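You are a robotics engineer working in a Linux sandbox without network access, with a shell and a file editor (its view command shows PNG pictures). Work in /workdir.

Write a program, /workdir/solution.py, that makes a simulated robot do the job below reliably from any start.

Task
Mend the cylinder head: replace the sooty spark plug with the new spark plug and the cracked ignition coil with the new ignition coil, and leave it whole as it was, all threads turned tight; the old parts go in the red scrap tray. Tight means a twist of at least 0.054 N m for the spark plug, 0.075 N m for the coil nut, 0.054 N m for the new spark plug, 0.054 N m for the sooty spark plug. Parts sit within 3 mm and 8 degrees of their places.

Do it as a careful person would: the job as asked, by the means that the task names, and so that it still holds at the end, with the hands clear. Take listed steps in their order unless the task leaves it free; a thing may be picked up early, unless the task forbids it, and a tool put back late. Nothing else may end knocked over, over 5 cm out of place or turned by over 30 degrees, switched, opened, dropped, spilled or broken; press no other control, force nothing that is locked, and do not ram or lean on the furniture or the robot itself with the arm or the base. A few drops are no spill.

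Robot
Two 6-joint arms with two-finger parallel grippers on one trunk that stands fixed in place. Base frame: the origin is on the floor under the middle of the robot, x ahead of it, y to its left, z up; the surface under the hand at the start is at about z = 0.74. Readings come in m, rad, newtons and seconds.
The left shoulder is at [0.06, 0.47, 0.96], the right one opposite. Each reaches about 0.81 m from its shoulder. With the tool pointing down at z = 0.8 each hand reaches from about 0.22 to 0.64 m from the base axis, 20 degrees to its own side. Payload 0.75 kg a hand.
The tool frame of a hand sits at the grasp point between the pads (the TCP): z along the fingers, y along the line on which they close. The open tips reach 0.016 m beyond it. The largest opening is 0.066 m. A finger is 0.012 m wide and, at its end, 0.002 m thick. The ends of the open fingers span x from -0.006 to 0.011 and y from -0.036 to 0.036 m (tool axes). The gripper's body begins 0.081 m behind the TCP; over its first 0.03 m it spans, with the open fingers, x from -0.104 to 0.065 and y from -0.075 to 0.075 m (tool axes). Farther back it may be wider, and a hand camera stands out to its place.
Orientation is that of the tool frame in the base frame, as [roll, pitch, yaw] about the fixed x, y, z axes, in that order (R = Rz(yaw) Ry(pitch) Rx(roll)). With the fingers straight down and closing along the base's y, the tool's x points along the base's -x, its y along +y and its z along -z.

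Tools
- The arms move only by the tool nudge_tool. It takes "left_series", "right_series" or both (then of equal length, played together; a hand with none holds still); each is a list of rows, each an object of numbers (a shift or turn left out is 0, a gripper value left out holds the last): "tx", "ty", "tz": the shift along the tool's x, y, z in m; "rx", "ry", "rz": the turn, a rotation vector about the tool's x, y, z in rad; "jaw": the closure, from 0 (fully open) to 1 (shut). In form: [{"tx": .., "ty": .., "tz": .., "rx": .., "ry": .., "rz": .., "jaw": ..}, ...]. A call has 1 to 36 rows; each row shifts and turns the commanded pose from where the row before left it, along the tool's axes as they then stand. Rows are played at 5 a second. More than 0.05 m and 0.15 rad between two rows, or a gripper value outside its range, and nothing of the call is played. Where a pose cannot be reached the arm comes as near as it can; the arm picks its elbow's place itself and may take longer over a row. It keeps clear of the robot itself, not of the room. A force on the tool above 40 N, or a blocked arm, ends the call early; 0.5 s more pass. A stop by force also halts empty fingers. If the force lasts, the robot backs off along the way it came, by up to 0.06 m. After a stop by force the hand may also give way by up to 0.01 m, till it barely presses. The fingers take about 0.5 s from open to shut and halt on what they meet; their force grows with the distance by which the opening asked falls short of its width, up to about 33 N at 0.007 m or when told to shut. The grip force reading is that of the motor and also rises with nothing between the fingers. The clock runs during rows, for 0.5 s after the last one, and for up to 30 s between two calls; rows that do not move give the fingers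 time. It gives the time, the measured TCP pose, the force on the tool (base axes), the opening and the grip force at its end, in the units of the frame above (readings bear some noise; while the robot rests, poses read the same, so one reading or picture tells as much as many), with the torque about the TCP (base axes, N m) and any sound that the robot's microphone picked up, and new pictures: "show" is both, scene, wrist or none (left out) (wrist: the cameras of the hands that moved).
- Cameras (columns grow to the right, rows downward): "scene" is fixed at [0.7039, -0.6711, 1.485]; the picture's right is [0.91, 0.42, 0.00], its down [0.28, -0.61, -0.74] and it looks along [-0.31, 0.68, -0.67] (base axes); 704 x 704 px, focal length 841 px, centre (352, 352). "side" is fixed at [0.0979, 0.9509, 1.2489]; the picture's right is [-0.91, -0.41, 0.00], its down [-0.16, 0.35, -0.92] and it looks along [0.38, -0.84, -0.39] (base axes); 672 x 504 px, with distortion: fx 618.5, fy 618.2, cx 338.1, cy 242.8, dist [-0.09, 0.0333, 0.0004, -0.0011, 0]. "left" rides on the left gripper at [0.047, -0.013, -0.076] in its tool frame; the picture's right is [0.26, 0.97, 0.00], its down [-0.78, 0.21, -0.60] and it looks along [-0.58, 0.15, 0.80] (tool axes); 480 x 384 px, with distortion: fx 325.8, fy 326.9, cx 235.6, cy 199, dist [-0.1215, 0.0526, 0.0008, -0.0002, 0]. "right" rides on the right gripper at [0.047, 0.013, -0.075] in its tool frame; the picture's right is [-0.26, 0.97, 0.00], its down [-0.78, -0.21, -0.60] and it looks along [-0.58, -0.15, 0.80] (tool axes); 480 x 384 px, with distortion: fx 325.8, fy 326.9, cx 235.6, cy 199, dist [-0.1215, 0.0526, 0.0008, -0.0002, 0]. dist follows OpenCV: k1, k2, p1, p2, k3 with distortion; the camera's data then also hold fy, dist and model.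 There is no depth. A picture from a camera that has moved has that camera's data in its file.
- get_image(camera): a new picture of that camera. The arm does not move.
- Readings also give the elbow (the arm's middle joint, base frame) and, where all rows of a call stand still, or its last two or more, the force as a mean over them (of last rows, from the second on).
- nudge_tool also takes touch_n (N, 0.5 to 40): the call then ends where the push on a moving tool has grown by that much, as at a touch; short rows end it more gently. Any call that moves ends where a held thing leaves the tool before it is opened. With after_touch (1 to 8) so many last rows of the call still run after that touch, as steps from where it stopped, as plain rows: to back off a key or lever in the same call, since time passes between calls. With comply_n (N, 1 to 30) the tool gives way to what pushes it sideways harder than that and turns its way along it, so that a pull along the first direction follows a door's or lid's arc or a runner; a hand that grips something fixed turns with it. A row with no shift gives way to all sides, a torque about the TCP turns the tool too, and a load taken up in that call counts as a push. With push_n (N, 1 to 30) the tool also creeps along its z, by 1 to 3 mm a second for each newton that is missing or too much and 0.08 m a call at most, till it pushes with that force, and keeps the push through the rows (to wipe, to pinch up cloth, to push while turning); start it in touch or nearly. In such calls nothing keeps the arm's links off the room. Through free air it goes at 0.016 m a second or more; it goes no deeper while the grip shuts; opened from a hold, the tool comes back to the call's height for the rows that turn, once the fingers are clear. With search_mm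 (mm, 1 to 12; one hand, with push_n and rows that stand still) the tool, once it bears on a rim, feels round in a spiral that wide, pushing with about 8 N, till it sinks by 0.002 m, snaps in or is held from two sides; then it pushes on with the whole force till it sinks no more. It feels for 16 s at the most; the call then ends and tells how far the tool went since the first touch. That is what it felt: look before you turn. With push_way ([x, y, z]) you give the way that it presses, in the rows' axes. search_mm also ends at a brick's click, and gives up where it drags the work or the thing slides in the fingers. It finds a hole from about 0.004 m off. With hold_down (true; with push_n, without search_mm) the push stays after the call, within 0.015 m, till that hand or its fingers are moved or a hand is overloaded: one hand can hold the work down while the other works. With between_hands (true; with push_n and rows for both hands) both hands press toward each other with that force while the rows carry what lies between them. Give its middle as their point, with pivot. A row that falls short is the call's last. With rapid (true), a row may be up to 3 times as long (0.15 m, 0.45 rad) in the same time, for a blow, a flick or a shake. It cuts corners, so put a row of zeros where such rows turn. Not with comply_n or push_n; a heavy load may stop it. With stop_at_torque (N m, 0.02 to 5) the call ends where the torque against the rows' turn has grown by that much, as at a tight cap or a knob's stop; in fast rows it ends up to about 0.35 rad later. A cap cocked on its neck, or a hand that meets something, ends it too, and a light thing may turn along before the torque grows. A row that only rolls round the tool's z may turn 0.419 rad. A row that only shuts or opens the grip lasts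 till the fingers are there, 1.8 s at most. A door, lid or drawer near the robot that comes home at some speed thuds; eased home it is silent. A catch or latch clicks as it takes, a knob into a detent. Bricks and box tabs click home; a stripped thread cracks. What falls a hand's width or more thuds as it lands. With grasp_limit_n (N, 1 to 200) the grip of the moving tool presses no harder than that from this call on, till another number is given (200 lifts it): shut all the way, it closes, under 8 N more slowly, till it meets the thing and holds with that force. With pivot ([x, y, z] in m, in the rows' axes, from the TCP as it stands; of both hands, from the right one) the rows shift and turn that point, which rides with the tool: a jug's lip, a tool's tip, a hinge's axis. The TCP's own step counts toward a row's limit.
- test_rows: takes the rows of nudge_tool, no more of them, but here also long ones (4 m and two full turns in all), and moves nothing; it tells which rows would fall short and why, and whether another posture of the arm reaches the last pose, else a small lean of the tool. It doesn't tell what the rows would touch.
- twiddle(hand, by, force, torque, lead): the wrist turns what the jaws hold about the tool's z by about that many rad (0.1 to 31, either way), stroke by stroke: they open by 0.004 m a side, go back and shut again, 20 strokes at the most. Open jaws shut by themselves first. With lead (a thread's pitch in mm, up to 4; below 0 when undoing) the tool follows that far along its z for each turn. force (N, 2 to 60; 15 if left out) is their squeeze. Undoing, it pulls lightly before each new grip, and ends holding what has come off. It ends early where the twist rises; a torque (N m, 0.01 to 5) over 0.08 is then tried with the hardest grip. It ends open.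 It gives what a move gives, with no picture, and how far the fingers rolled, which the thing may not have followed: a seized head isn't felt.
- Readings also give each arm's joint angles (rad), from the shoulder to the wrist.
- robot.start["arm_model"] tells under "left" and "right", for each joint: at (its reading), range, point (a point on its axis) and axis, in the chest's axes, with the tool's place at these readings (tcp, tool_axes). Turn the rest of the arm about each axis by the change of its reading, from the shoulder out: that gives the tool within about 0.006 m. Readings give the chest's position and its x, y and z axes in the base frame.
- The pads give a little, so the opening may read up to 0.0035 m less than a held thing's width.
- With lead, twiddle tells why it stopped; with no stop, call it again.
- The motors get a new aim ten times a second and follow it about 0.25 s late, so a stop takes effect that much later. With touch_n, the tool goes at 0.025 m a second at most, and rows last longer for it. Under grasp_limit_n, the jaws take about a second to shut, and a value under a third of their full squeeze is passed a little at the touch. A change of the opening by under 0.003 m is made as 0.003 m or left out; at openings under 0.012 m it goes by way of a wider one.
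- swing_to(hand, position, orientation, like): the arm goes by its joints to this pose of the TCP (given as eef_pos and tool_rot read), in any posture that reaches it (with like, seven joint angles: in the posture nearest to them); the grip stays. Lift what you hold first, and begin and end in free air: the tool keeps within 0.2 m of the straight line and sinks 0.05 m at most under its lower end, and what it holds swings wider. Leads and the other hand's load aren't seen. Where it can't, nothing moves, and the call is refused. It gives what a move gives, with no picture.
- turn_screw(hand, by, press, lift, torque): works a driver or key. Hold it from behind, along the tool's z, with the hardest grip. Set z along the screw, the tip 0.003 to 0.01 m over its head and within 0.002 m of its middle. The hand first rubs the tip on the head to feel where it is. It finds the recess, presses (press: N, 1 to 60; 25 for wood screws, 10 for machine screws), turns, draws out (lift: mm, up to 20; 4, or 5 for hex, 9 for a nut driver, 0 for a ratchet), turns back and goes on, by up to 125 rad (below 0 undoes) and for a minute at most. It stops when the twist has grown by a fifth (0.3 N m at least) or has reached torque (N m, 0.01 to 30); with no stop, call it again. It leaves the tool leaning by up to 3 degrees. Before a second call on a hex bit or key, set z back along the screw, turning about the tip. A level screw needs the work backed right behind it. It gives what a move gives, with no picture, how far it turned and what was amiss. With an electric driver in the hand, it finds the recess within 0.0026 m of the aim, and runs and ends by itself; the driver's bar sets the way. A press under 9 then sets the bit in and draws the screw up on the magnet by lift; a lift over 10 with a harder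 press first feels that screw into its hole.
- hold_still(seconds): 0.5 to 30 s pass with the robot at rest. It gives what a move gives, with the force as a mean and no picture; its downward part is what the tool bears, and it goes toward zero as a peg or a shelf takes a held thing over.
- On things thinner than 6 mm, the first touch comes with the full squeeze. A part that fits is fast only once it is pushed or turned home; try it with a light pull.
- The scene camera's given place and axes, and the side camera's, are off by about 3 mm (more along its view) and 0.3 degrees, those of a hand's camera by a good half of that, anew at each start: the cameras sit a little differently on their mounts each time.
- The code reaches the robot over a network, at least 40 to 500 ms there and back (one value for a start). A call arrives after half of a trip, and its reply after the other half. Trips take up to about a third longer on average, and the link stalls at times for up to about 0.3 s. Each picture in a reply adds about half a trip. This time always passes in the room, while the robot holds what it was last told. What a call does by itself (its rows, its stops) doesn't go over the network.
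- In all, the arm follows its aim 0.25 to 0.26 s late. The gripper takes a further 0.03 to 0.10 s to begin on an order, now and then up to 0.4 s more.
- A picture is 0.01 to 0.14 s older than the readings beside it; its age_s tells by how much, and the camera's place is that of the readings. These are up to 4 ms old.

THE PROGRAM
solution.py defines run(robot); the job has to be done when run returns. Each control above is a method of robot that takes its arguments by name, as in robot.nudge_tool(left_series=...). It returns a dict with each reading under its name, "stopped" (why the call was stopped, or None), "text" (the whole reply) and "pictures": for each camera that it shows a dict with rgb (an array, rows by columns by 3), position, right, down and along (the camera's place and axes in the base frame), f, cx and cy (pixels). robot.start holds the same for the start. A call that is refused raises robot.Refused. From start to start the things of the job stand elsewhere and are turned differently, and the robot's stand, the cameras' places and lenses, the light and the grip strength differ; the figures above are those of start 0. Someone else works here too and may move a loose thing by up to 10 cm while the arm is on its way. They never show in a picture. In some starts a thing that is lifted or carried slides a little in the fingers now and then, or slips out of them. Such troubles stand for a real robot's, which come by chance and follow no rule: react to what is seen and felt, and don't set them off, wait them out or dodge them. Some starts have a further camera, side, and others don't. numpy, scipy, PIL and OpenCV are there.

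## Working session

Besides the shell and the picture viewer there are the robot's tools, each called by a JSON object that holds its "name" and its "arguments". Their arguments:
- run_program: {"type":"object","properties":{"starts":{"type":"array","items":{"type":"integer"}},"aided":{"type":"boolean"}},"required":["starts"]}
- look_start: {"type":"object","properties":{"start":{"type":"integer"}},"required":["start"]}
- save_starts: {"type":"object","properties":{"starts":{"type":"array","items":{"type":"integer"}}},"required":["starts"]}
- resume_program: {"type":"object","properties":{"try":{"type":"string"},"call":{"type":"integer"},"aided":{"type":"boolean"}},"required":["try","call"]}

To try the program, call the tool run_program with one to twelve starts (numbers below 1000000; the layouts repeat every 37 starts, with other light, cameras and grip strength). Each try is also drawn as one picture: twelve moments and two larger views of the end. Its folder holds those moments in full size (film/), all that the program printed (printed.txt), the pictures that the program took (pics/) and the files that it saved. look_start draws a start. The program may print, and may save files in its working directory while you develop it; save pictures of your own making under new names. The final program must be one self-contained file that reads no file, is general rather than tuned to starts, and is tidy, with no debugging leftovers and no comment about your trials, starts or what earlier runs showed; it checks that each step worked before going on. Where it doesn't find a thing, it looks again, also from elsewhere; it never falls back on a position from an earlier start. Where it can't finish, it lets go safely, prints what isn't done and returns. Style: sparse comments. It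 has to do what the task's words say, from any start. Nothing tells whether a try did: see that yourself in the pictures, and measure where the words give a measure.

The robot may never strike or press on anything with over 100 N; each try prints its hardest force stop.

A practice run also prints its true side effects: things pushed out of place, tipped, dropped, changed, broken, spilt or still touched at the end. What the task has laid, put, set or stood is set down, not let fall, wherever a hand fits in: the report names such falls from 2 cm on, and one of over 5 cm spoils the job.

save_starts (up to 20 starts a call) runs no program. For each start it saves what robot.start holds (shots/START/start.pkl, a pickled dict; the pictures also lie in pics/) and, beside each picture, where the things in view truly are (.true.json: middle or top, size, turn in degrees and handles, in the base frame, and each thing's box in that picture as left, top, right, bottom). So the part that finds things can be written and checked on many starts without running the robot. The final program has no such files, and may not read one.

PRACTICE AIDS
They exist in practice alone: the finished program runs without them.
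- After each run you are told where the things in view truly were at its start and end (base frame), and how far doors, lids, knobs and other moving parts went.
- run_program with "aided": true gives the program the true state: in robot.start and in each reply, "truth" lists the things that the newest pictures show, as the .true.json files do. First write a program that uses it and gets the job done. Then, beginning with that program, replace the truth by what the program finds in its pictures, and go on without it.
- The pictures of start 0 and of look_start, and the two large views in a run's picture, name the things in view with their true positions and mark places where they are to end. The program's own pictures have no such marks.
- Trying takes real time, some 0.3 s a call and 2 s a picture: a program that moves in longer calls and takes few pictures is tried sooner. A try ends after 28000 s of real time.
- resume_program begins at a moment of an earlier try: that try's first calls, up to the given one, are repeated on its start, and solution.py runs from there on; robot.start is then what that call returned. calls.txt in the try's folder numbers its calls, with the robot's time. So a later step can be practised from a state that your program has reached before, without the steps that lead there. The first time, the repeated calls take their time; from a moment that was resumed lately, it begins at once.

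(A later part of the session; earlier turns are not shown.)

```bash
cd /workdir; cat dev/mk.sh dev/x.py dev/xr.py dev/tr.sh dev/dr.sh dev/rec.sh dev/sub.py dev/m.py dev/rp.py; ls dev runs runs/019*
```

```text
#!/bin/sh
cd /workdir; cat src/*.py ${1:+dev/harness.py} $1 > solution.py; python3 -m py_compile solution.py
def run(robot):
    job=begin(robot)
    steps = [(job.remove, part) for part in (job.nut, job.old_coil, job.old_plug)]
    steps += [(job.install, part) for part in (job.new_plug, job.new_coil, job.nut)]
    try:
        try:
            for look in (job.find_head, job.survey_head, job.find_block, job.ready_left, job.find_tray):
                look()
            for name,step in zip('abcdef',steps):
                checkpoint(job,name);job.insist(*step)
            checkpoint(job,'g');print('Done')
        except Trouble as trouble:
            print('Stopped',trouble)
        job.leave()
    finally: end()
DROP={}
_send=Arm.send
def _dsend(s,rows,aim,**o):
    part=s.held
    if part and DROP.get(part.name) is not None:
        for k,row in enumerate(rows[:30]):
            DROP[part.name]-=length(np.array([row.get(t,0) for t in('tx','ty','tz')]))
            if DROP[part.name]<0:
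                DROP[part.name]=None;rows=[dict(r) for r in rows[:k+2]];rows[k].update(s.opening(s.gap+0.012))
                aim=s.aim;P=s.forward(aim)[0]
                for r in rows: P=P@frame([r.get(t,0) for t in('tx','ty','tz')],[r.get(t,0) for t in('rx','ry','rz')]);aim=s.inverse(P,aim)
                rows+=[{},{},s.opening(0)];T('DROPPING',part.name,mm(s.pose_at(aim,s.errors)@part.pose));break
    return _send(s,rows,aim,**o)
Arm.send=_dsend
def true_of(reply,part):
    for t in reply.get('truth',[]):
        if t['name']==part.name and 'centre' in t:
            c=np.array(t['centre'])-_O[0]
            if not(part.name=='coil nut' and abs(c[2]-.146)<.002 and min(abs(c[1]-.06),abs(c[1]-.142))<.002): return c,t
    return None,None
def run(robot):
    job=begin(robot);rb=job.right.robot
    rng=np.random.default_rng(int(rb.start['pictures']['scene']['rgb'].sum()))
    steps=[(job.remove,p) for p in(job.nut,job.old_coil,job.old_plug)]+[(job.install,p) for p in(job.new_plug,job.new_coil,job.nut)]
    try:
        for look in (job.find_head, job.survey_head, job.find_block, job.ready_left, job.find_tray): look()
        for name,(step,part) in zip('abcdef',steps):
            DROP[part.name]=None if name in 'af' and rng.random()<.5 else rng.uniform(.04,.2)+.03*part.scrap
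            checkpoint(job,name);T('STEP',name,DROP[part.name])
            try: job.insist(step,part)
            except Trouble as e:
                print('FAILED',name,e)
                if job.right.held or job.left.held or part.place=='head' and name<'d': break
        else: print('Done')
        job.leave()
    finally: end()
#!/bin/sh
# tr.sh RUN FROM TO : condensed trace between two call numbers
awk -v a=$2 -v b=$3 '/^#/{n=substr($1,2)+0} n>=a&&n<=b' /workdir/runs/$1/trace.txt | grep -v "^    at\|^  File\|^Traceback\|^    [a-z_.]*(\|^    raise\|^    return\|^    if \|^ *[~^]" | sed 's/ band .*//; s/  */ /g; s/ T-\?[0-9.]*//; s/\(fit[0-9]* n[0-9]* q[0-9.]*\) d .*/\1/; s/the commanded pose.*the//; s/ [0-9]*r g/ g/' | awk '/^#/{printf "\n%s",$0;next}{printf " |%s",$0}' | cut -c1-${4:-230}; echo
#!/bin/sh
cd /workdir; export OMP_NUM_THREADS=1 OPENBLAS_NUM_THREADS=1
printf '%s\n' "$@" | xargs -P2 -I{} sh -c 'echo "== {} $(python3 dev/dry.py {} $X 2>/tmp/dry_err{} | cut -c1-90 | uniq -c | head -5 | tr "\n" ";") $(tail -1 /tmp/dry_err{})"'
#!/bin/sh
cd /workdir; export OMP_NUM_THREADS=1 OPENBLAS_NUM_THREADS=1
printf '%s\n' "$@" | xargs -P2 -I{} sh -c 'python3 dev/dry.py {} /workdir/dev/dry_rec.py 2>/tmp/dry_err{} | grep -v ^time; tail -3 /tmp/dry_err{}'
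def sub(f,a,b):
    f='/workdir/src/'+f;s=open(f).read();assert s.count(a)==1,(f,a,s.count(a));open(f,'w').write(s.replace(a,b))
def cut(f,a,b,new):
    """replace from the start of a up to the start of b (None: the end)"""
    f='/workdir/src/'+f;s=open(f).read();assert s.count(a)==1,(f,a,s.count(a));i=s.index(a);j=len(s) if b is None else s.index(b,i+1);open(f,'w').write(s[:i]+new+s[j:])
import sys,cv2,numpy as np,glob
# m.py ncol width run:call[:x0,y0,x1,y1] ...   (overlay if there is one, else raw picture)
import pickle
nc,w=int(sys.argv[1]),int(sys.argv[2]);ims=[];run=None;LG={}
for a in sys.argv[3:]:
    p=a.split(':')
    if p[0]: run=glob.glob(f'/workdir/runs/{p[0]}')[0]
    raw=p[1].endswith('r');n=int(p[1].rstrip('r'));im=None if raw else cv2.imread(f'{run}/ov/{n:03d}.jpg')
    if im is None:
        if run not in LG: LG[run]={l[0]:l for l in pickle.load(open(run+'/log.pkl','rb'))}
        im=list(LG[run][n][3]['pictures'].values())[-1]['rgb'][...,::-1];im=(255*(cv2.resize(im,None,fx=2,fy=2,interpolation=cv2.INTER_CUBIC)/255.)**.7).astype(np.uint8)
    if len(p)>2: x0,y0,x1,y1=[2*int(v) for v in p[2].split(',')];im=im[y0:y1,x0:x1]
    im=cv2.resize(im,(w,int(w*.8)),interpolation=cv2.INTER_AREA);cv2.putText(im,run[-2:]+':'+str(n),(3,14),0,.5,(0,255,255),1);ims.append(im)
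while len(ims)%nc: ims.append(0*ims[0])
cv2.imwrite('/workdir/dev/m.png',np.vstack([np.hstack(ims[i:i+nc]) for i in range(0,len(ims),nc)]))
exec(open('/workdir/dev/lib.py').read())
import time,glob,os
class Replay:
    """returns the logged replies in order"""
    class Refused(Exception): pass
    def __init__(s,run,first=0):
        s.L={l[0]:l for l in pickle.load(open(f'/workdir/runs/{run}/log.pkl','rb'))};s.n=first
        n=run.split('start')[1].split('_')[0];p=f'/workdir/runs/{run}/start.pkl'
        s.start=pickle.load(open(p if os.path.exists(p) else f'/workdir/shots/{n}/start.pkl','rb'))
    def __getattr__(s,n):
        def f(**k): s.n+=1;assert s.L[s.n][1]==n,(s.n,n);return s.L[s.n][3]
        return f
def load(run,ck):
    R=Replay.__new__(Replay);R.L={l[0]:l for l in pickle.load(open(f'/workdir/runs/{run}/log.pkl','rb'))}
    class U(pickle.Unpickler):
        def persistent_load(s,i): return R if i=='robot' else globals()[i]
    R.n,O,job=U(open(f'/workdir/runs/{run}/ck_{ck}.pkl','rb')).load();return job,R,O
def draw(view,fits,k=2):
    im=(255*(cv2.resize(view.rgb[...,::-1],None,fx=k,fy=k,interpolation=cv2.INTER_CUBIC)/255.)**0.7).astype(np.uint8)
    for o,pose in fits:
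        off,st,_=o.match(pose,1.5)
        for u,a,s in zip(o.project(pose)[0],off,st):
            cv2.circle(im,tuple(np.round(((u+0.5)*k-0.5)*16).astype(int)),14,(0,255,0) if s>0.3 and abs(a)<0.9 else (0,0,255),-1,cv2.LINE_AA,4)
    return im
dev:
__pycache__
c2.pkl
c3.pkl
c3.py
c4.py
cal.py
cal2.py
ck.py
dr.sh
drop.py
dry.py
dry_rec.py
e1.py
e2.py
e3.py
e4.py
e5.py
errm.py
ex.py
fitb.py
fitf.py
fith.py
fitn.py
fitp.py
fric.py
fric2.py
fric3.py
fric4.py
geo.py
harness.py
he.pkl
hitems.pkl
hp.pkl
id.py
land.pkl
lay.py
lib.py
m.png
m.py
m2.png
mk.sh
model.py
mont.py
old.py
ortho.py
par.json
pl.py
pl2.py
pl3.py
pl4.py
rec.sh
rp.py
s.py
s2.py
sfm.pkl
sfm.py
sol017.py
src012
src014
src015
src017
st.py
sub.py
t1.py
t2.py
t3.py
t4.py
t5.py
t6.py
t7.py
t8.py
t9.py
tr.sh
util.py
v1.py
v2.py
v3.py
v4.py
v5.py
x.py
x012.py
xd.py
xr.py
zoom.py

runs:
003_start0
004_start24
005_start25
006_start1
006_start10
006_start11
006_start22
006_start5
006_start7
007_start25
008_start25
009_start25
010_start25
011_start10
011_start23
011_start25
011_start8
012_start1
012_start10
012_start23
012_start8
013_start23
013_start8
014_start10
014_start18
014_start2
014_start23
014_start26
014_start35
015_start100
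015_start101
015_start102
015_start103
015_start104
015_start105
015_start106
015_start107
015_start108
015_start109
015_start110
015_start111
017_start200
017_start201
017_start202
017_start203
017_start204
017_start205
017_start206
017_start207
017_start208
017_start209
017_start210
017_start211
018_start300
018_start301
018_start302
018_start303
018_start304
018_start305
018_start306
018_start307
018_start308
018_start309
018_start310
018_start311
019_start400
019_start401
019_start402
019_start403
019_start404
019_start405
019_start406
019_start407

runs/019_start400:
calls.txt
ck_a.pkl
ck_b.pkl
film
film.png
log.pkl
ov
pics
printed.txt
solution.py
start.pkl
trace.txt

runs/019_start401:
calls.txt
ck_a.pkl
ck_b.pkl
ck_c.pkl
ck_d.pkl
ck_e.pkl
ck_f.pkl
film
film.png
log.pkl
ov
pics
printed.txt
solution.py
start.pkl
trace.txt

runs/019_start402:
calls.txt
ck_a.pkl
ck_b.pkl
ck_c.pkl
ck_d.pkl
ck_e.pkl
ck_f.pkl
film
film.png
log.pkl
ov
pics
printed.txt
solution.py
start.pkl
trace.txt

runs/019_start403:
calls.txt
ck_a.pkl
ck_b.pkl
ck_c.pkl
ck_d.pkl
ck_e.pkl
ck_f.pkl
film
film.png
log.pkl
ov
pics
printed.txt
solution.py
start.pkl
trace.txt

runs/019_start404:
calls.txt
ck_a.pkl
film
film.png
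log.pkl
ov
pics
printed.txt
solution.py
start.pkl
trace.txt

runs/019_start405:
calls.txt
ck_a.pkl
ck_b.pkl
ck_c.pkl
ck_d.pkl
ck_e.pkl
ck_f.pkl
film
film.png
log.pkl
ov
pics
printed.txt
solution.py
start.pkl
trace.txt

runs/019_start406:
calls.txt
ck_a.pkl
ck_b.pkl
film
film.png
log.pkl
ov
pics
printed.txt
solution.py
start.pkl
trace.txt

runs/019_start407:
calls.txt
ck_a.pkl
ck_b.pkl
ck_c.pkl
ck_d.pkl
ck_e.pkl
ck_f.pkl
film
film.png
log.pkl
ov
pics
printed.txt
solution.py
start.pkl
trace.txt
```

```bash
cd /workdir; cat dev/harness.py; for r in 400 406; do echo == $r; cat runs/019_start$r/printed.txt | head -20; grep -n "footprint\|DROPP\|STEP\|Mishap" runs/019_start$r/trace.txt | head -30; done
```

```text
import pickle as _pk, os as _os, time as _tm, traceback as _tb, sys as _sys
np.set_printoptions(precision=1, suppress=True, linewidth=200)
_LOG=[]; _N=[0]; _F=open('trace.txt','a'); _PIC=[]; _O=[None]; _LAST={}; _Q=[0]
def T(*a): print(*a,file=_F,flush=True)
def mm(T_): return np.r_[T_[:3,3]/MM]
def _tl(T_): return np.array([T_[0,2],T_[1,2],T_[2,2]])/DEG
def _truth(r):
    out=[]
    if _O[0] is None: return out
    for t in r.get('truth',[]):
        if 'centre' not in t or t['name'] in('spark plug','ignition coil'): continue
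        c=(np.array(t['centre'])-_O[0])/MM
        if t['name']=='coil nut' and abs(c[2]-146)<2 and min(abs(c[1]-60),abs(c[1]-142))<2: continue
        k=''.join(w[0] for w in t['name'].split()).upper();v=f"{c[0]:.0f},{c[1]:.0f},{c[2]:.0f} y{t['yaw']:.0f} t{t['tilt']}"
        if _LAST.get(k)!=v: out.append(f'{k}<{v}>')
        _LAST[k]=v
    return out
class Spy:
    def __init__(s,robot): s._r=robot; s.start=robot.start; s.Refused=robot.Refused
    def __getattr__(s,n):
        def f(**k):
            _N[0]+=1
            r=getattr(s._r,n)(**k); _LOG.append((_N[0],n,k,r))
            extra=[l[:90] for l in r['text'].split('\n') if l and not l.startswith(('time_s','left_','right_','chest','right joints','left joints','stops so','head pan','taken','picture'))]
            sd='left' if 'left_series' in k or 'left' in k.values() else 'right'
            fr=_sys._getframe();who=[]
            while fr:
                if isinstance(fr.f_locals.get('self'),Job): who.append(fr.f_code.co_name)
                fr=fr.f_back
            kk=' '.join(f'{len(b)}r' if 'series' in a else f'{a[:5]}={b}' for a,b in k.items() if b is not False and a not in('show','hand','camera'))
            if 'time_s' in r: T(f"#{_N[0]} {r['time_s']:.0f}s {sd[0].upper()} {who[0] if who else ''} {n[:2] if n!='nudge_tool' else ''} {kk} g{r[sd+'_finger_gap']*1e3:.1f} F{np.round(r.get(sd+'_mean force',r[sd+'_wrist_force'])).astype(int)} T{r[sd+'_ft_torque'][2]}"+(f" z{r[sd+'_eef_pos'][2]*1e3-740:.1f} r{r[sd+'_joint angles'][6]:.2f}" if any('rz' in w and len(w)==1 for w in k.get(sd+'_series',[])) else ''),*extra,*_truth(r))
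            else: T(f'#{_N[0]} pic',*_truth(r))
            return r
        return f
def _overlay(o,pose,name=''):
    view=o.view;k=2*view.rgb.shape[1]/view.size[0];key=view.rgb[::40,::40].tobytes()
    if _PIC and _PIC[0]==key and not name: im=_PIC[1]
    else: im=(255*(cv2.resize(view.rgb[...,::-1],None,fx=2,fy=2,interpolation=cv2.INTER_CUBIC)/255.)**0.7).astype(np.uint8)
    off,st,_=o.match(pose,1.5)
    for u,a,s in zip(o.project(pose)[0],off,st):
        cv2.circle(im,tuple(np.round(((u+0.5)*k-0.5)*16).astype(int)),14,(0,255,0) if s>0.3 and abs(a)<0.9 else (0,0,255),-1,cv2.LINE_AA,4)
    _PIC[:]=[key,im];_os.makedirs('ov',exist_ok=True);cv2.imwrite(f'ov/{_N[0]:03d}{name}.jpg',im)
_fi=Fit.__init__
def _fit(s,views,shape,prior,cov,*a,**k):
    _fi(s,views,shape,prior,cov,*a,**k)
    if s.count and not _Q[0]:
        if s.quality>0.3 or not k.get('search'): _overlay(s.outlines[0],s.pose)
        T(f'    fit{len(shape.planes)} n{s.count} q{s.quality:.2f} d',twist(inv(prior)@s.pose)/([MM]*3+[DEG]*3))
Fit.__init__=_fit
_mv=Arm.move
def _move(s,*g,**k):
    ok=_mv(s,*g,**k);T('    at',mm(s.pose),'miss',mm(s.pose)-mm(g[-1]),f'{length(rotvec(s.pose@inv(g[-1])))/DEG:.1f}');return ok
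Arm.move=_move
_sh=Arm.see_held
def _held(s,*a):
    b=s.held.pose;_sh(s,*a);T('    in hand',mm(s.held.pose),_tl(s.held.pose)[:2],'by',twist(inv(b)@s.held.pose)/([MM]*3+[DEG]*3),'seen' if s.held.pose is not b else 'UNSEEN')
Arm.see_held=_held
_lo=Arm.lower
def _lower(s,*a,**k):
    v=_lo(s,*a,**k);T('    lowered',None if v is None else round(v/MM,1));return v
Arm.lower=_lower
_tr=Arm.trim
def _trim(s,g,**k):
    n=_N[0];_tr(s,g,**k);h=frame(k.get('ahead',0)*Z);T('    trim',_N[0]-n,'miss',mm(s.pose@h)-mm(g@h),f'{length(rotvec(s.pose@inv(g)))/DEG:.1f}','band',s.band[:,0]*1e3,s.band[:,1])
Arm.trim=_trim
_fp=Arm.footprint
def _foot(s,*a):
    p,sh=_fp(s,*a);T('    footprint',mm(p),f'{heading(p)/DEG:.0f} {sh:.2f}');return p,sh
Arm.footprint=_foot
class _P(_pk.Pickler):
    def persistent_id(s,o): return 'robot' if isinstance(o,Spy) else o.__name__ if isinstance(o,type) and globals().get(o.__name__) is o and o.__name__ in('Job','Arm','Part','Shape','Thread','Kind','Grasp') else 'NUT' if o is NUT else 'PLUG' if o is PLUG else 'COIL' if o is COIL else None
def checkpoint(job,name):
    _P(open(f'ck_{name}.pkl','wb')).dump((_N[0],_O[0],job));T('CHECKPOINT',name,_N[0])
def begin(robot,ck=None):
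    robot=Spy(robot)
    if ck is None:
        h=[t for t in robot.start.get('truth',[]) if t['name']=='cylinder head']
        _O[0]=np.array(h[0]['centre'])-[.022,.082,.074] if h else None
        T(*_truth(robot.start));_pk.dump(robot.start,open('start.pkl','wb'))
        return Job(robot)
    class U(_pk.Unpickler):
        def persistent_load(s,i): return robot if i=='robot' else globals()[i]
    _N[0],_O[0],job=U(open('/workdir/runs/'+ck,'rb')).load()
    return job
def end():
    if _sys.exc_info()[0]: T(_tb.format_exc())
    _pk.dump(_LOG,open('log.pkl','wb'))
_ho=Survey.height_of
def _height(s,part,*a):
    _Q[0]+=1;v=_ho(s,part,*a);_Q[0]-=1;T('    height_of',part.name,None if v is None else round(v/MM,1));return v
Survey.height_of=_height
_ff=Search.fit_from
def _fit_from(s,views,part,*a,**k):
    _Q[0]+=1;v=_ff(s,views,part,*a,**k);_Q[0]-=1
    if v and v[0].count:
        for i,o in enumerate(v[0].outlines): _overlay(o,v[0].pose,'ab'[i] if len(views)>1 else '')
    T(f'    fit_from{len(views)}',part.name[:9],*[f"[{apply(f.pose,part.shape.middle)/MM} t{tilt(f.pose)/DEG:.0f} q{f.quality:.2f} n{f.count}]" for f in v[:len(views)]]);return v
Search.fit_from=_fit_from
_ac=Search.accept
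def _accept(s,part,pose,*a):
    _ac(s,part,pose,*a);T('    accept',part.name,part.place,part.middle/MM,f't{tilt(part.pose)/DEG:.0f} h{heading(part.pose)/DEG:.0f}')
Search.accept=_accept
_pl=Handling.plan
def _plan(s,arm,part):
    t=_tm.process_time();g=_pl(s,arm,part);T('    plan',arm.side,part.name,f'{_tm.process_time()-t:.1f}s',None if g is None else (mm(g.pose),_tl(part.pose@g.pose),g.width));return g
Handling.plan=_plan
_print=print
def print(*a,**k):
    _print(*a,**k)
    if not k: _print('PRINT',*a,'@',_N[0],file=_F,flush=True);_print(_tb.format_exc(limit=-3) if _sys.exc_info()[0] else '',file=_F,end='')
== 400
Mishap: the cracked ignition coil slipped out of the fingers
Mishap: the scrap tray was not found
Mishap: the scrap tray was not found
Mishap: the scrap tray was not found
Mishap: the scrap tray was not found
Mishap: the scrap tray was not found
Mishap: the scrap tray was not found
FAILED b the cracked ignition coil could not be dealt with
Mishap: the scrap tray was not found
29:    footprint [  11.7 -190.8    0. ] -25 1.23
48:    footprint [-41.8 362.7   0. ] 0 1.23
50:STEP a None
163:STEP b 0.2122112456458986
180:DROPPING cracked ignition coil [-121.6   -1.6  265.6]
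182:PRINT Mishap: the cracked ignition coil slipped out of the fingers @ 78
204:    footprint [  23.3 -235.     0. ] 65 0.62
211:    footprint [-293.7  327.3    0. ] 0 0.49
238:    footprint [-44.  360.8   0. ] 0 0.16
241:    footprint [ 79.7 224.    0. ] 75 0.16
244:    footprint [215.4 324.5   0. ] 40 0.12
247:    footprint [-47.3 418.1   0. ] -70 0.23
250:    footprint [-129.1  315.6    0. ] -75 0.20
253:    footprint [-101.3  125.3    0. ] 25 0.13
256:    footprint [ 80.3 227.3   0. ] 75 0.16
259:    footprint [216.5 327.8   0. ] 40 0.13
262:    footprint [-40.3 418.2   0. ] -75 0.22
263:PRINT Mishap: the scrap tray was not found @ 101
283:    footprint [-45.5 363.1   0. ] 0 0.17
286:    footprint [ 81.9 230.4   0. ] 75 0.16
289:    footprint [-44.8 360.5   0. ] 0 0.13
292:    footprint [-42.2 418.    0. ] -75 0.21
295:    footprint [-44.1 359.9   0. ] 0 0.23
298:    footprint [-48.3 464.6   0. ] 5 0.28
301:    footprint [-18.5 297.3   0. ] -90 0.42
304:    footprint [-22.7 381.1   0. ] 55 0.28
307:    footprint [-47.  240.1   0. ] -5 0.21
308:PRINT Mishap: the scrap tray was not found @ 114
328:    footprint [-44.4 362.9   0. ] 0 0.18
331:    footprint [ 85.  226.1   0. ] 75 0.16
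== 406
Mishap: the coil nut slipped out of the fingers
Mishap: the cracked ignition coil slipped out of the fingers
Mishap: the scrap tray was not found
Mishap: the scrap tray was not found
Mishap: the scrap tray was not found
Mishap: the scrap tray was not found
Mishap: the scrap tray was not found
Mishap: the scrap tray was not found
FAILED b the cracked ignition coil could not be dealt with
Mishap: the scrap tray was not found
29:    footprint [ -88.6 -153.6    0. ] -15 1.20
48:    footprint [-43.4 361.5   0. ] 0 1.23
50:STEP a 0.15942132035446285
128:DROPPING coil nut [  17.  -133.9  189.5]
130:PRINT Mishap: the coil nut slipped out of the fingers @ 65
152:    footprint [ -87.4 -154.7    0. ] -15 0.56
185:    footprint [ 138.7 -224.5    0. ] 45 0.42
224:    footprint [ 293.  -368.9    0. ] 60 0.48
229:    footprint [ 287.3 -320.4    0. ] 60 0.50
237:STEP b 0.19189157586366037
253:DROPPING cracked ignition coil [-104.3   -1.9  262.9]
255:PRINT Mishap: the cracked ignition coil slipped out of the fingers @ 101
283:    footprint [153.5 134.9   0. ] 0 0.40
289:    footprint [-117.5  339.7    0. ] -5 0.42
312:    footprint [-44.5 362.3   0. ] 0 0.33
315:    footprint [-45.3 362.4   0. ] 0 0.33
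318:    footprint [-102.4  357.8    0. ] 5 0.42
321:    footprint [ 59. 201.   0.] 70 0.15
324:    footprint [-40.6 371.4   0. ] -5 0.47
327:    footprint [-39.6 453.6   0. ] -5 0.38
330:    footprint [ 57.7 266.2   0. ] 45 0.27
333:    footprint [-62.5 302.8   0. ] -40 0.66
336:    footprint [-68.  388.5   0. ] -90 0.53
337:PRINT Mishap: the scrap tray was not found @ 124
357:    footprint [-45.2 363.6   0. ] 0 0.33
360:    footprint [-45.8 363.5   0. ] 0 0.31
363:    footprint [-108.4  361.6    0. ] 0 0.41
366:    footprint [ 52.5 206.3   0. ] 70 0.14
369:    footprint [-37.6 379.7   0. ] -5 0.47
372:    footprint [-45.4 455.3   0. ] 5 0.35
```

```bash
cd /workdir; sh dev/tr.sh 019_start400 76 102 200 | cut -c1-220 | head -40; python3 dev/m.py 3 400 019_start400:93r :94r :96r 019_start406:116r :118r :123r
```

```text
#76 221s R pull_coil g29.4 F[ 2 3 -2] heard: pop CIC<-5,-3,151 y-90 t0>
#77 223s R pull_coil g29.4 F[ 0 0 -2] CIC<-5,-4,179 y-90 t0> |DROPPING cracked ignition coil [-121.6 -1.6 265.6]
#78 226s R hand_over g0.0 F[3 4 1] heard: thud CIC<-208,159,16 y-101 t90> |PRINT Mishap: the cracked ignition coil slipped out of the fingers @ 78 |<run_path>.Trouble: the cracked ignition coil slippe
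#79 227s L recover g65.7 F[0 0 0]
#80 229s L recover g65.7 F[-1 0 -1]
#81 231s R recover g15.8 F[1 1 0]
#82 233s R recover g15.8 F[ 0 -1 -1]
#83 235s L stand_by g65.7 F[2 0 1]
#84 237s R look_from g65.7 F[1 1 1] | fit60 n1064 q0.64 | fit17 n74 q0.85 | footprint [ 23.3 -235. 0. ] 65 0.62 | fit17 n42 q0.68 | fit17 n51 q0.56 | fit_from1 cracked i [[-209. 155.6 14.8] t90 q0.80 
#85 253s R look_from g65.7 F[2 2 0] | fit60 n38 q0.95 | footprint [-293.7 327.3 0. ] 0 0.49 | fit17 n253 q0.15 | fit17 n219 q0.18
#86 262s R stand_by g65.7 F[-1 0 0]
#87 268s L look_from g65.7 F[ 0 -1 1] | fit_from2 cracked i [[-207.7 155.3 14.5] t85 q0.59 n216] [[-206.1 154.6 17.6] t80 q0.54 n218] | accept cracked ignition coil bench [-207.7 155.3 14.8] t87 h-103
#88 286s L pick g65.7 F[-1 2 0] | fit_from1 cracked i [[-208.6 155.5 14.8] t87 q0.70 n97] | accept cracked ignition coil bench [-208.6 155.5 14.8] t87 h-102
#89 288s L reach_for g60.7 F[ 0 -1 -1] | fit_from1 cracked i [[-208.6 155.3 14.8] t87 q0.71 n94] | accept cracked ignition coil bench [-208.6 155.3 14.8] t87 h-102 | trim 0 miss [ 0.9 -0.7 2.9] 0.8
#90 291s L reach_for g60.7 F[-1 2 1] | trim 0 miss [0.3 0.7 1. ] 0.2
#91 293s L pick g49.2 F[0 1 1] CIC<-208,160,16 y-101 t90>
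#92 296s L pick g49.2 F[ 2 -2 -2] CIC<-208,162,55 y-101 t90>
#93 299s L find_tray g49.2 F[ 2 -1 -1] CIC<-107,421,209 y-129 t82> | footprint [-44. 360.8 0. ] 0 0.16
#94 303s L find_tray g49.2 F[ 2 0 -1] CIC<-186,378,286 y-80 t83> | footprint [ 79.7 224. 0. ] 75 0.16
#95 309s L find_tray g49.2 F[-2 0 -2] CIC<-86,509,286 y-160 t83> | footprint [215.4 324.5 0. ] 40 0.12
#96 314s L find_tray g49.2 F[ 1 -2 -1] CIC<-174,254,288 y-79 t82> | footprint [-47.3 418.1 0. ] -70 0.23
#97 320s L find_tray g49.2 F[ 0 0 -2] CIC<-59,511,245 y-166 t81> | footprint [-129.1 315.6 0. ] -75 0.20
#98 324s L find_tray g49.2 F[ 1 -1 0] CIC<-155,429,286 y-127 t81> | footprint [-101.3 125.3 0. ] 25 0.13
#99 328s L find_tray g49.2 F[ 0 1 -2] CIC<-185,379,286 y-77 t81> | footprint [ 80.3 227.3 0. ] 75 0.16
#100 334s L find_tray g49.2 F[-1 0 -1] CIC<-85,507,285 y-157 t81> | footprint [216.5 327.8 0. ] 40 0.13
#101 339s L find_tray g49.2 F[-1 1 -1] CIC<-177,257,286 y-77 t81> | footprint [-40.3 418.2 0. ] -75 0.22 |PRINT Mishap: the scrap tray was not found @ 101 |<run_path>.Trouble: the scrap tray was not f
#102 343s L recover g49.2 F[ 0 1 -3] CIC<-176,257,326 y-76 t81>
```

View /workdir/dev/m.png

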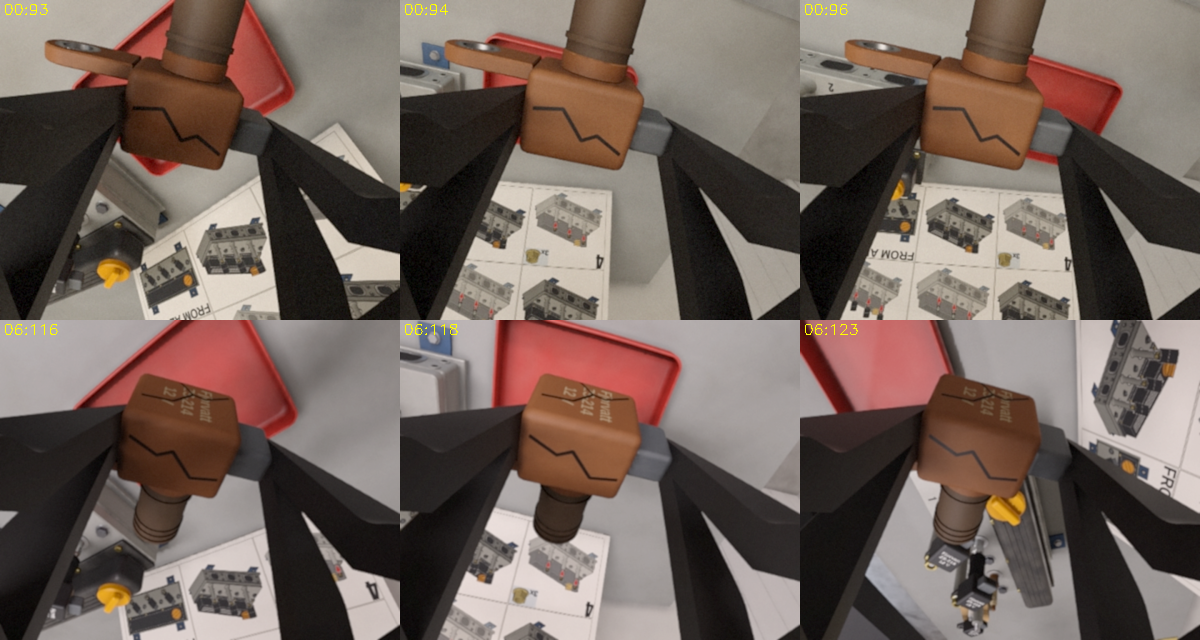

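```bash
cd /workdir; cat runs/019_start402/printed.txt | head -30; grep -n "PRINT\|STEP\|DROPP" runs/019_start402/trace.txt | cut -c1-120 | tail -22; grep -n "PRINT" runs/019_start403/trace.txt | cut -c1-120
```

```text
Mishap: the cracked ignition coil slipped out of the fingers
Mishap: the sooty spark plug slipped out of the fingers
Mishap: the new spark plug slipped out of the fingers
Mishap: the new ignition coil slipped out of the fingers
Mishap: the new ignition coil is not where it was
Mishap: the new ignition coil is not where it was
Mishap: the new ignition coil is not where it was
Mishap: the new ignition coil is not where it was
Mishap: the new ignition coil is not where it was
Mishap: the new ignition coil is not where it was
FAILED e the new ignition coil could not be dealt with
Mishap: the coil nut slipped out of the fingers
Done
172:DROPPING cracked ignition coil [-92.1  29.7 246. ]
174:PRINT Mishap: the cracked ignition coil slipped out of the fingers @ 79
291:STEP c 0.2022739736532901
348:DROPPING sooty spark plug [-75.7   0.3 185.8]
350:PRINT Mishap: the sooty spark plug slipped out of the fingers @ 148
451:STEP d 0.14201319302024654
469:DROPPING new spark plug [  90.3 -138.5  168.7]
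471:PRINT Mishap: the new spark plug slipped out of the fingers @ 187
630:STEP e 0.1947302431381372
648:DROPPING new ignition coil [  64.8 -184.7  250.1]
650:PRINT Mishap: the new ignition coil slipped out of the fingers @ 261
704:PRINT Mishap: the new ignition coil is not where it was @ 275
751:PRINT Mishap: the new ignition coil is not where it was @ 287
798:PRINT Mishap: the new ignition coil is not where it was @ 299
845:PRINT Mishap: the new ignition coil is not where it was @ 311
892:PRINT Mishap: the new ignition coil is not where it was @ 323
939:PRINT Mishap: the new ignition coil is not where it was @ 335
950:PRINT FAILED e the new ignition coil could not be dealt with @ 335
959:STEP f 0.1352129377262094
979:DROPPING coil nut [ -33.5 -180.9  158.1]
981:PRINT Mishap: the coil nut slipped out of the fingers @ 345
1138:PRINT Done @ 407
123:PRINT Mishap: the coil nut slipped out of the fingers @ 58
245:PRINT Mishap: the cracked ignition coil slipped out of the fingers @ 93
422:PRINT Mishap: the sooty spark plug slipped out of the fingers @ 158
548:PRINT Mishap: the new spark plug slipped out of the fingers @ 204
701:PRINT Mishap: the new ignition coil slipped out of the fingers @ 265
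968:PRINT Mishap: the coil nut is not where it was @ 346
1110:PRINT Done @ 419
```

```bash
cd /workdir; sh dev/tr.sh 019_start402 261 287 420; sh dev/tr.sh 019_start403 340 352 400; python3 dev/m.py 3 400 019_start402:275 :275r :273r 019_start403:346 :346r
```

```text
#261 789s R carry_over g0.0 F[3 1 0] heard: thud NIC<18,-108,33 y-122 t180> SB<78,-175,14 y-100 t0> |PRINT Mishap: the new ignition coil slipped out of the fingers @ 261 |<run_path>.Trouble: the new ignition coil slipped out of the fingers
#262 790s L recover g45.6 F[1 0 1]
#263 792s L recover g45.6 F[ 0 1 -1]
#264 793s R recover g16.0 F[ 1 0 -1]
#265 795s R recover g16.0 F[0 0 0]
#266 797s L stand_by g45.6 F[1 0 1]
#267 799s R look_from g65.7 F[ 0 0 -1] | fit60 n41 q0.61 | fit3 n223 q0.98
#268 806s R look_from g65.7 F[-1 0 0] | fit60 n384 q0.69 | fit3 n232 q0.71 | fit_from2 new ignit [[ 97.5 -210.6 31.3] t73 q0.08 n177] [[ 96.6 -215.7 41.5] t172 q0.08 n205]
#269 823s R look_from g65.7 F[1 0 0] | fit60 n288 q0.58 | fit3 n150 q0.99 | fit_from1 new ignit [[ 19.1 -111.9 33.2] t180 q0.80 n138]
#270 834s R look_from g65.7 F[-1 -1 -1] | fit60 n356 q0.64 | fit3 n187 q0.98
#271 841s R look_from g65.7 F[1 0 0] | fit60 n742 q0.67 | fit3 n62 q1.00 | footprint [ 119.7 -146.1 0. ] 80 0.39 | fit3 n58 q0.96 | fit3 n56 q0.98 | fit_from2 new ignit [[ 19.5 -111.7 33.7] t179 q0.75 n239] [[ 12. -97.3 33.2] t178 q0.41 n238] | accept new ignition coil bench [ 19.5 -111.7 33.2] t180 h-67 | plan right new ignition coil 1.8s (array([ 6.1, -0. , -19. ]), array([ -7.7, 18. , -53.8]), 0.03)
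#272 858s R pick g65.7 F[1 0 0]
#273 864s R pick g65.7 F[ 0 1 -1]
#274 869s R pick g65.7 F[1 0 0]
#275 871s R pick g65.7 F[0 0 0] | fit_from1 new ignit [[ 26.6 -112.5 33.1] t180 q0.39 n94] |PRINT Mishap: the new ignition coil is not where it was @ 275 |<run_path>.Trouble: the new ignition coil is not where it was
#276 872s L recover g53.6 F[1 0 1]
#277 874s L recover g53.6 F[-1 -1 0]
#278 875s R recover g65.7 F[0 0 0]
#279 877s R recover g65.7 F[ 1 1 -1]
#280 879s L stand_by g53.6 F[0 0 0]
#281 884s R look_from g65.7 F[3 2 2] | fit60 n597 q0.70 | fit3 n139 q0.99 | fit_from1 new ignit [[ 19.5 -111.4 33.2] t179 q0.79 n144] | fit_from1 new ignit [[ 22.1 -22.6 132.8] t67 q0.25 n25]
#282 897s R look_from g65.7 F[1 0 0] | fit60 n376 q0.65 | fit3 n190 q0.96
#283 904s R look_from g65.7 F[ 0 0 -1] | fit60 n729 q0.66 | fit3 n57 q1.00 | footprint [ 120.7 -143.8 0. ] 80 0.37 | fit3 n56 q0.98 | fit3 n50 q1.00 | fit_from2 new ignit [[ 19.5 -111.8 33.6] t180 q0.75 n243] [[ 13. -98. 32.3] t176 q0.40 n240] | accept new ignition coil bench [ 19.5 -111.8 33.2] t180 h-67 | plan right new ignition coil 1.4s (array([ 6.1, -0. , -19. ]), array([ -7.6, 18.1, -53.8]), 0.03)
#284 918s R pick g65.7 F[1 0 0]
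#285 924s R pick g65.7 F[-2 -1 -1]
#286 929s R pick g65.7 F[2 0 0]
#287 930s R pick g65.7 F[0 0 0] | fit_from1 new ignit [[ 26.7 -113.4 33.1] t180 q0.33 n95] |PRINT Mishap: the new ignition coil is not where it was @ 287 |<run_path>.Trouble: the new ignition coil is not where it was


#340 1053s R push_coil g29.4 F[-1 -1 9] NIC<-4,-2,132 y-90 t0> | lowered -0.5
#341 1055s R push_coil g29.4 F[-1 -2 25] heard: snap NIC<-5,-3,131 y-90 t0>
#342 1056s R push_coil g29.4 F[-5 -6 -4]
#343 1058s R push_coil g45.2 F[1 1 1]
#344 1059s R withdraw g45.2 F[-3 -3 0]
#345 1060s R withdraw g45.2 F[-2 -2 0] | fit65 n728 q0.72 | height_of new ignition coil 0.4 |CHECKPOINT f 345 |STEP f None
#346 1064s R pick g66.0 F[ 0 -1 0] | fit_from1 coil nut [[ 30.4 -223.3 5.3] t0 q0.01 n69] |PRINT Mishap: the coil nut is not where it was @ 346 |<run_path>.Trouble: the coil nut is not where it was
#347 1065s L recover g54.1 F[0 0 0]
#348 1068s L recover g54.1 F[-1 0 0]
#349 1068s R recover g66.0 F[-1 0 -1]
#350 1071s R recover g66.0 F[ 1 0 -1]
#351 1072s L stand_by g54.1 F[-1 0 0]
#352 1074s R look_from g66.0 F[2 0 0] | fit65 n163 q0.79 | fit3 n118 q1.00 | fit_from1 coil nut [[ 42.2 -232.4 5.2] t0 q0.78 n32] | fit_from1 coil nut [[ 196.3 -522.9 5.2] t0 q0.00 n0]
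Traceback (most recent call last):
  File "/workdir/dev/m.py", line 11, in <module>
    im=list(LG[run][n][3]['pictures'].values())[-1]['rgb'][...,::-1];im=(255*(cv2.resize(im,None,fx=2,fy=2,interpolation=cv2.INTER_CUBIC)/255.)**.7).astype(np.uint8)
       ~~~~~~~~~~~~~~~~~~~~~~~~~~~~~~~~~~~~~~~~^^^^
IndexError: list index out of range
```

View /workdir/dev/m.png

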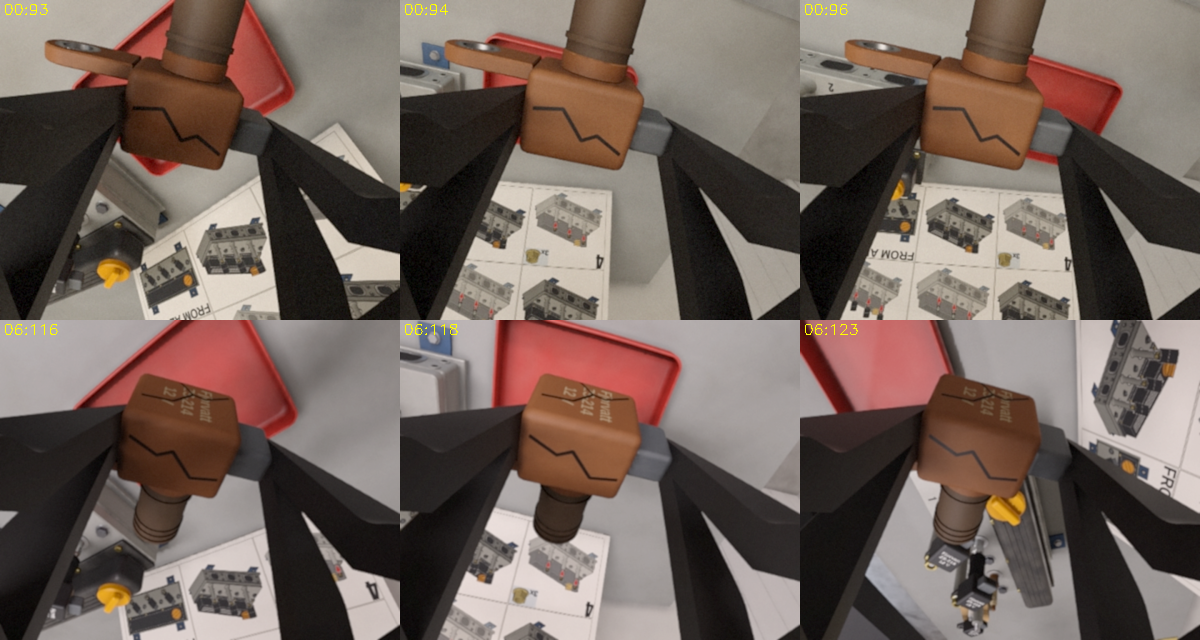

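```bash
cd /workdir; python3 dev/m.py 2 600 019_start402:275 :287 019_start403:346 :352; sed -n 690,704p runs/019_start402/trace.txt | cut -c1-200
```

```text
    footprint [ 119.7 -146.1    0. ] 80 0.39
    fit3 n58 q0.96 d [-0.4  0.3 -0.3 -0.1  0.   0.3]
    fit3 n56 q0.98 d [ 0.3 -0.3 -0.4  0.1 -0.   0.3]
    fit_from2 new ignit [[  19.5 -111.7   33.7] t179 q0.75 n239] [[ 12.  -97.3  33.2] t178 q0.41 n238]
    accept new ignition coil bench [  19.5 -111.7   33.2] t180 h-67
    plan right new ignition coil 1.8s (array([  6.1,  -0. , -19. ]), array([ -7.7,  18. , -53.8]), 0.03)
#272 858s R pick  6r g65.7 F[1 0 0] T0.01
    at [  28.3 -124.9  210.6] miss [ 0.1 -0.2  0.1] 0.2
#273 864s R pick  27r g65.7 F[ 0  1 -1] T0.03
#274 869s R pick  20r g65.7 F[1 0 0] T0.05
    at [  22.  -118.9  210.5] miss [-0.5  0.2 -0. ] 0.2
#275 871s R pick  6r g65.7 F[0 0 0] T0.0
    at [  24.9 -119.    99.6] miss [2.3 0.1 2.5] 0.4
    fit_from1 new ignit [[  26.6 -112.5   33.1] t180 q0.39 n94]
PRINT Mishap: the new ignition coil is not where it was @ 275
```

View /workdir/dev/m.png

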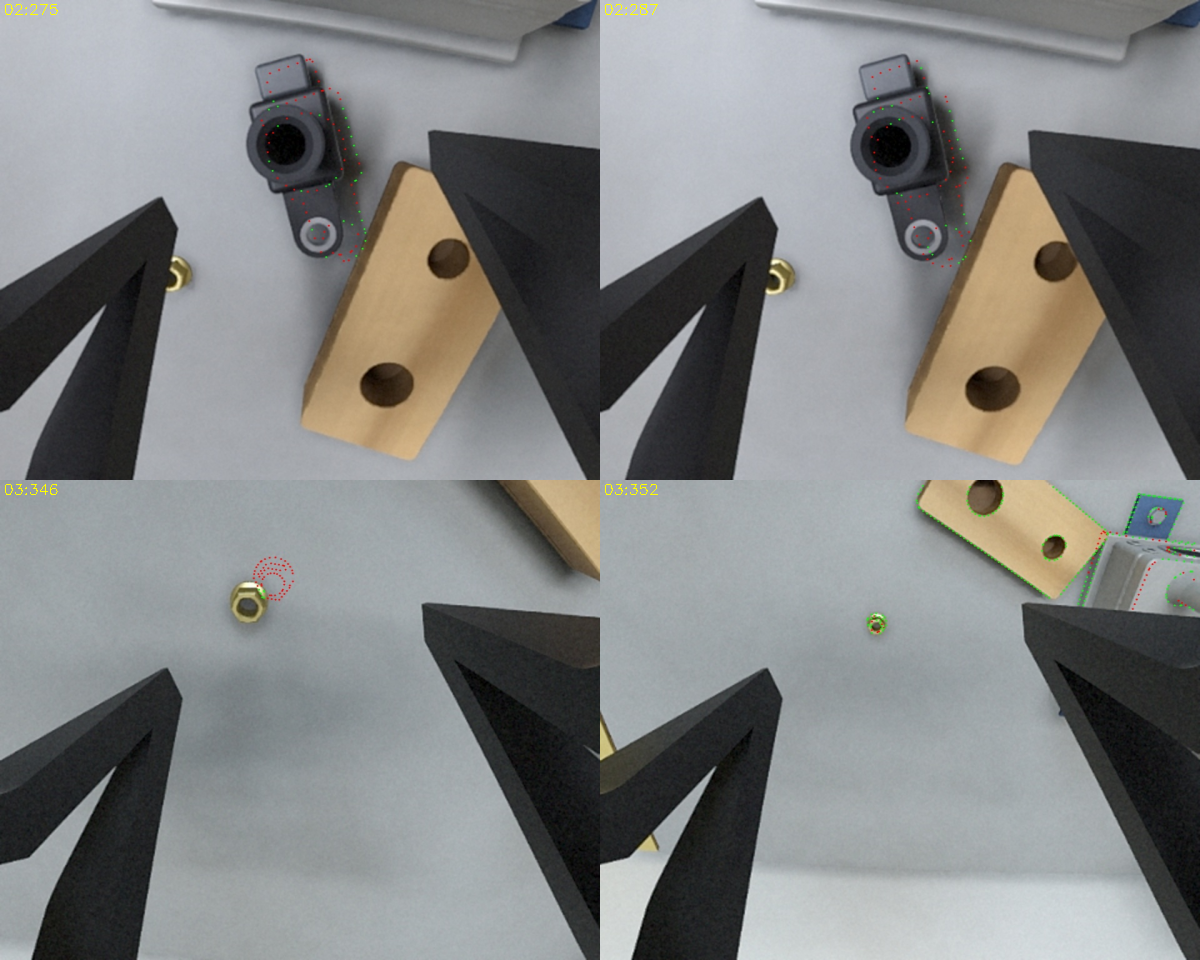

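```bash
cd /workdir; grep -n "CN<" runs/019_start403/trace.txt | sed 's/ [0-9]*r g.*CN</ CN</' | cut -c1-110 | tail -12 | head -8; grep -n "accept coil nut" runs/019_start403/trace.txt | head; cat runs/019_start401/printed.txt; grep -n "PRINT\|STEP\|DROPP" runs/019_start401/trace.txt | cut -c1-120 | head -12
```

```text
1078:#397 1215s R strokes  CN<-31,-22,148 y65 t0>
1084:#401 1228s R strokes  CN<-31,-22,147 y-174 t0>
1091:#406 1241s R strokes  CN<-31,-22,146 y5 t0>
1095:#408 1245s R feel_seat  CN<-31,-22,146 y-10 t0>
1096:#409 1246s R feel_seat  CN<-31,-22,146 y-26 t0>
1097:#410 1247s R feel_seat  CN<-31,-22,146 y-41 t0>
1098:#411 1248s R feel_seat  CN<-31,-22,146 y-44 t0>
1099:#412 1249s R feel_seat  CN<-31,-22,146 y-48 t0>
156:    accept coil nut bench [-132.2  -65.1    7.4] t103 h-99
161:    accept coil nut bench [-132.5  -64.9    7.4] t103 h-98
165:    accept coil nut bench [-132.2  -64.7    7.4] t103 h-94
209:    accept coil nut bench [  29.  -210.6   11.2] t31 h-23
227:    accept coil nut bench [  26.5 -215.9    5.3] t0 h-154
1001:    accept coil nut bench [  42.3 -232.1    5.3] t0 h164
1005:    accept coil nut bench [  42.  -232.     5.2] t0 h162
1009:    accept coil nut bench [  42.6 -231.9    5.3] t0 h161
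Mishap: the cracked ignition coil slipped out of the fingers
Mishap: the cracked ignition coil was not found
Mishap: the cracked ignition coil was not found
Mishap: the cracked ignition coil was not found
Mishap: the cracked ignition coil was not found
Mishap: the cracked ignition coil was not found
Mishap: the cracked ignition coil was not found
FAILED b the cracked ignition coil could not be dealt with
Mishap: the sooty spark plug slipped out of the fingers
Mishap: the new spark plug slipped out of the fingers
Mishap: the new ignition coil slipped out of the fingers
Done
51:STEP a None
143:STEP b 0.1714707371650842
164:DROPPING cracked ignition coil [-67.3   1.  260.9]
166:PRINT Mishap: the cracked ignition coil slipped out of the fingers @ 77
336:PRINT Mishap: the cracked ignition coil was not found @ 118
494:PRINT Mishap: the cracked ignition coil was not found @ 155
673:PRINT Mishap: the cracked ignition coil was not found @ 196
833:PRINT Mishap: the cracked ignition coil was not found @ 233
993:PRINT Mishap: the cracked ignition coil was not found @ 270
1171:PRINT Mishap: the cracked ignition coil was not found @ 311
1182:PRINT FAILED b the cracked ignition coil could not be dealt with @ 311
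1191:STEP c 0.17301848229051583
```

```bash
cd /workdir; grep -n "CN<" runs/019_start403/trace.txt | sed 's/ [0-9]*r g.*CN</ CN</' | cut -c1-150 | awk -F: '$1>200 && $1<1010'; sh dev/tr.sh 019_start401 77 100 330 | cut -c1-330 | head -30
```

```text
202:#78 247s R put_down  CN<29,-211,11 y33 t39>
204:#79 248s R put_down  CN<29,-211,10 y33 t38>
207:#80 249s R put_down  CN<30,-211,11 y33 t38>
208:#81 250s R put_down  CN<26,-216,5 y25 t0>
700:#265 759s R carry_over  CN<42,-232,5 y41 t0>

#77 243s R hand_over g0.0 F[3 3 1] CIC<-193,-5,33 y-122 t180> |PRINT Mishap: the cracked ignition coil slipped out of the fingers @ 77 |<run_path>.Trouble: the cracked ignition coil slipped out of the fingers
#78 244s L recover g66.0 F[0 0 0]
#79 246s L recover g66.0 F[0 0 1]
#80 248s R recover g16.1 F[ 1 1 -1]
#81 250s R recover g16.1 F[-1 -1 0]
#82 252s L stand_by g66.0 F[1 0 1]
#83 254s R look_from g66.0 F[1 0 1] | fit60 n925 q0.80 | fit17 n76 q0.91 | footprint [ 45.7 -169.1 0. ] -15 0.71 | fit17 n75 q0.92 | fit17 n50 q0.90
#84 263s R look_from g66.0 F[ 0 -1 -1] | fit60 n1299 q0.73 | fit17 n86 q0.80 | footprint [150.9 329.1 0. ] -25 0.60 | fit17 n98 q0.17 | fit17 n105 q0.17 | fit_from1 cracked i [[148.7 475.8 19.3] t70 q0.30 n33]
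#85 276s R look_from g66.0 F[-2 -1 -1] | fit60 n988 q0.73 | fit17 n173 q0.83
#86 283s R look_from g66.0 F[ 1 1 -1] | fit60 n871 q0.75 | footprint [ 82.3 293. 0. ] 25 0.27 | fit_from2 cracked i [[-15.1 1.8 116.1] t67 q0.04 n176] [[-22.5 23. 141.4] t88 q0.04 n222]
#87 304s R look_from g66.0 F[1 1 1] | fit60 n1115 q0.75 | fit17 n16 q1.00 | footprint [141.7 293.6 0. ] -60 0.69 | fit17 n107 q0.35 | fit17 n103 q0.26 | fit_from1 cracked i [[-203.2 -25.8 14.8] t88 q0.29 n69] | fit_from1 cracked i [[177.4 425.4 19.3] t69 q0.41 n42]
#88 322s R stand_by g66.0 F[ 0 0 -2]
#89 326s L look_from g66.0 F[ 2 -1 0] L<235,431,133 y-92 t0>
#90 332s L look_from g66.0 F[ 0 0 -1] L<255,420,133 y-91 t0> | fit60 n169 q0.87 | fit_from2 cracked i [[190.9 414.5 19.8] t66 q0.23 n206] [[192.5 402.6 45. ] t68 q0.21 n201]
#91 350s L stand_by g66.0 F[2 0 1]
#92 354s R look_from g66.0 F[1 0 0] | fit60 n759 q0.74 | fit17 n115 q0.90 | fit_from1 cracked i [[-192.1 -8.2 33.1] t179 q0.45 n80]
#93 365s R look_from g66.0 F[0 0 0] | fit60 n391 q0.87 | footprint [-104.3 184.1 0. ] -30 0.44 | fit17 n40 q0.07 | fit17 n65 q0.06
#94 369s R look_from g66.0 F[0 0 1] | fit60 n394 q0.87 | footprint [-104.7 185.6 0. ] -30 0.42 | fit17 n39 q0.08 | fit17 n61 q0.07 | fit_from2 cracked i [[-191.2 -8.9 35.3] t180 q0.44 n209] [[-186.8 -9.1 51.5] t70 q0.19 n188]
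#95 388s R look_from g66.0 F[-1 0 -1] | fit60 n262 q0.85 | fit17 n229 q0.92
#96 393s R look_from g66.0 F[ 1 -1 0] | fit60 n343 q0.77 | fit17 n93 q0.77 | footprint [ 62.4 -165.9 0. ] -10 0.75 | fit17 n95 q0.80 | fit17 n119 q0.28
#97 400s R stand_by g66.0 F[1 0 0]
#98 404s L look_from g66.0 F[ 1 0 -1] | fit60 n801 q0.75 | fit_from1 cracked i [[-192.1 -8.4 33.2] t179 q0.48 n70]
#99 414s L stand_by g66.0 F[0 0 0]
#100 420s R look_from g66.0 F[ 0 0 -1] | fit60 n399 q0.86 | footprint [-101.2 183.1 0. ] -30 0.45 | fit17 n54 q0.07 | fit17 n69 q0.07
```

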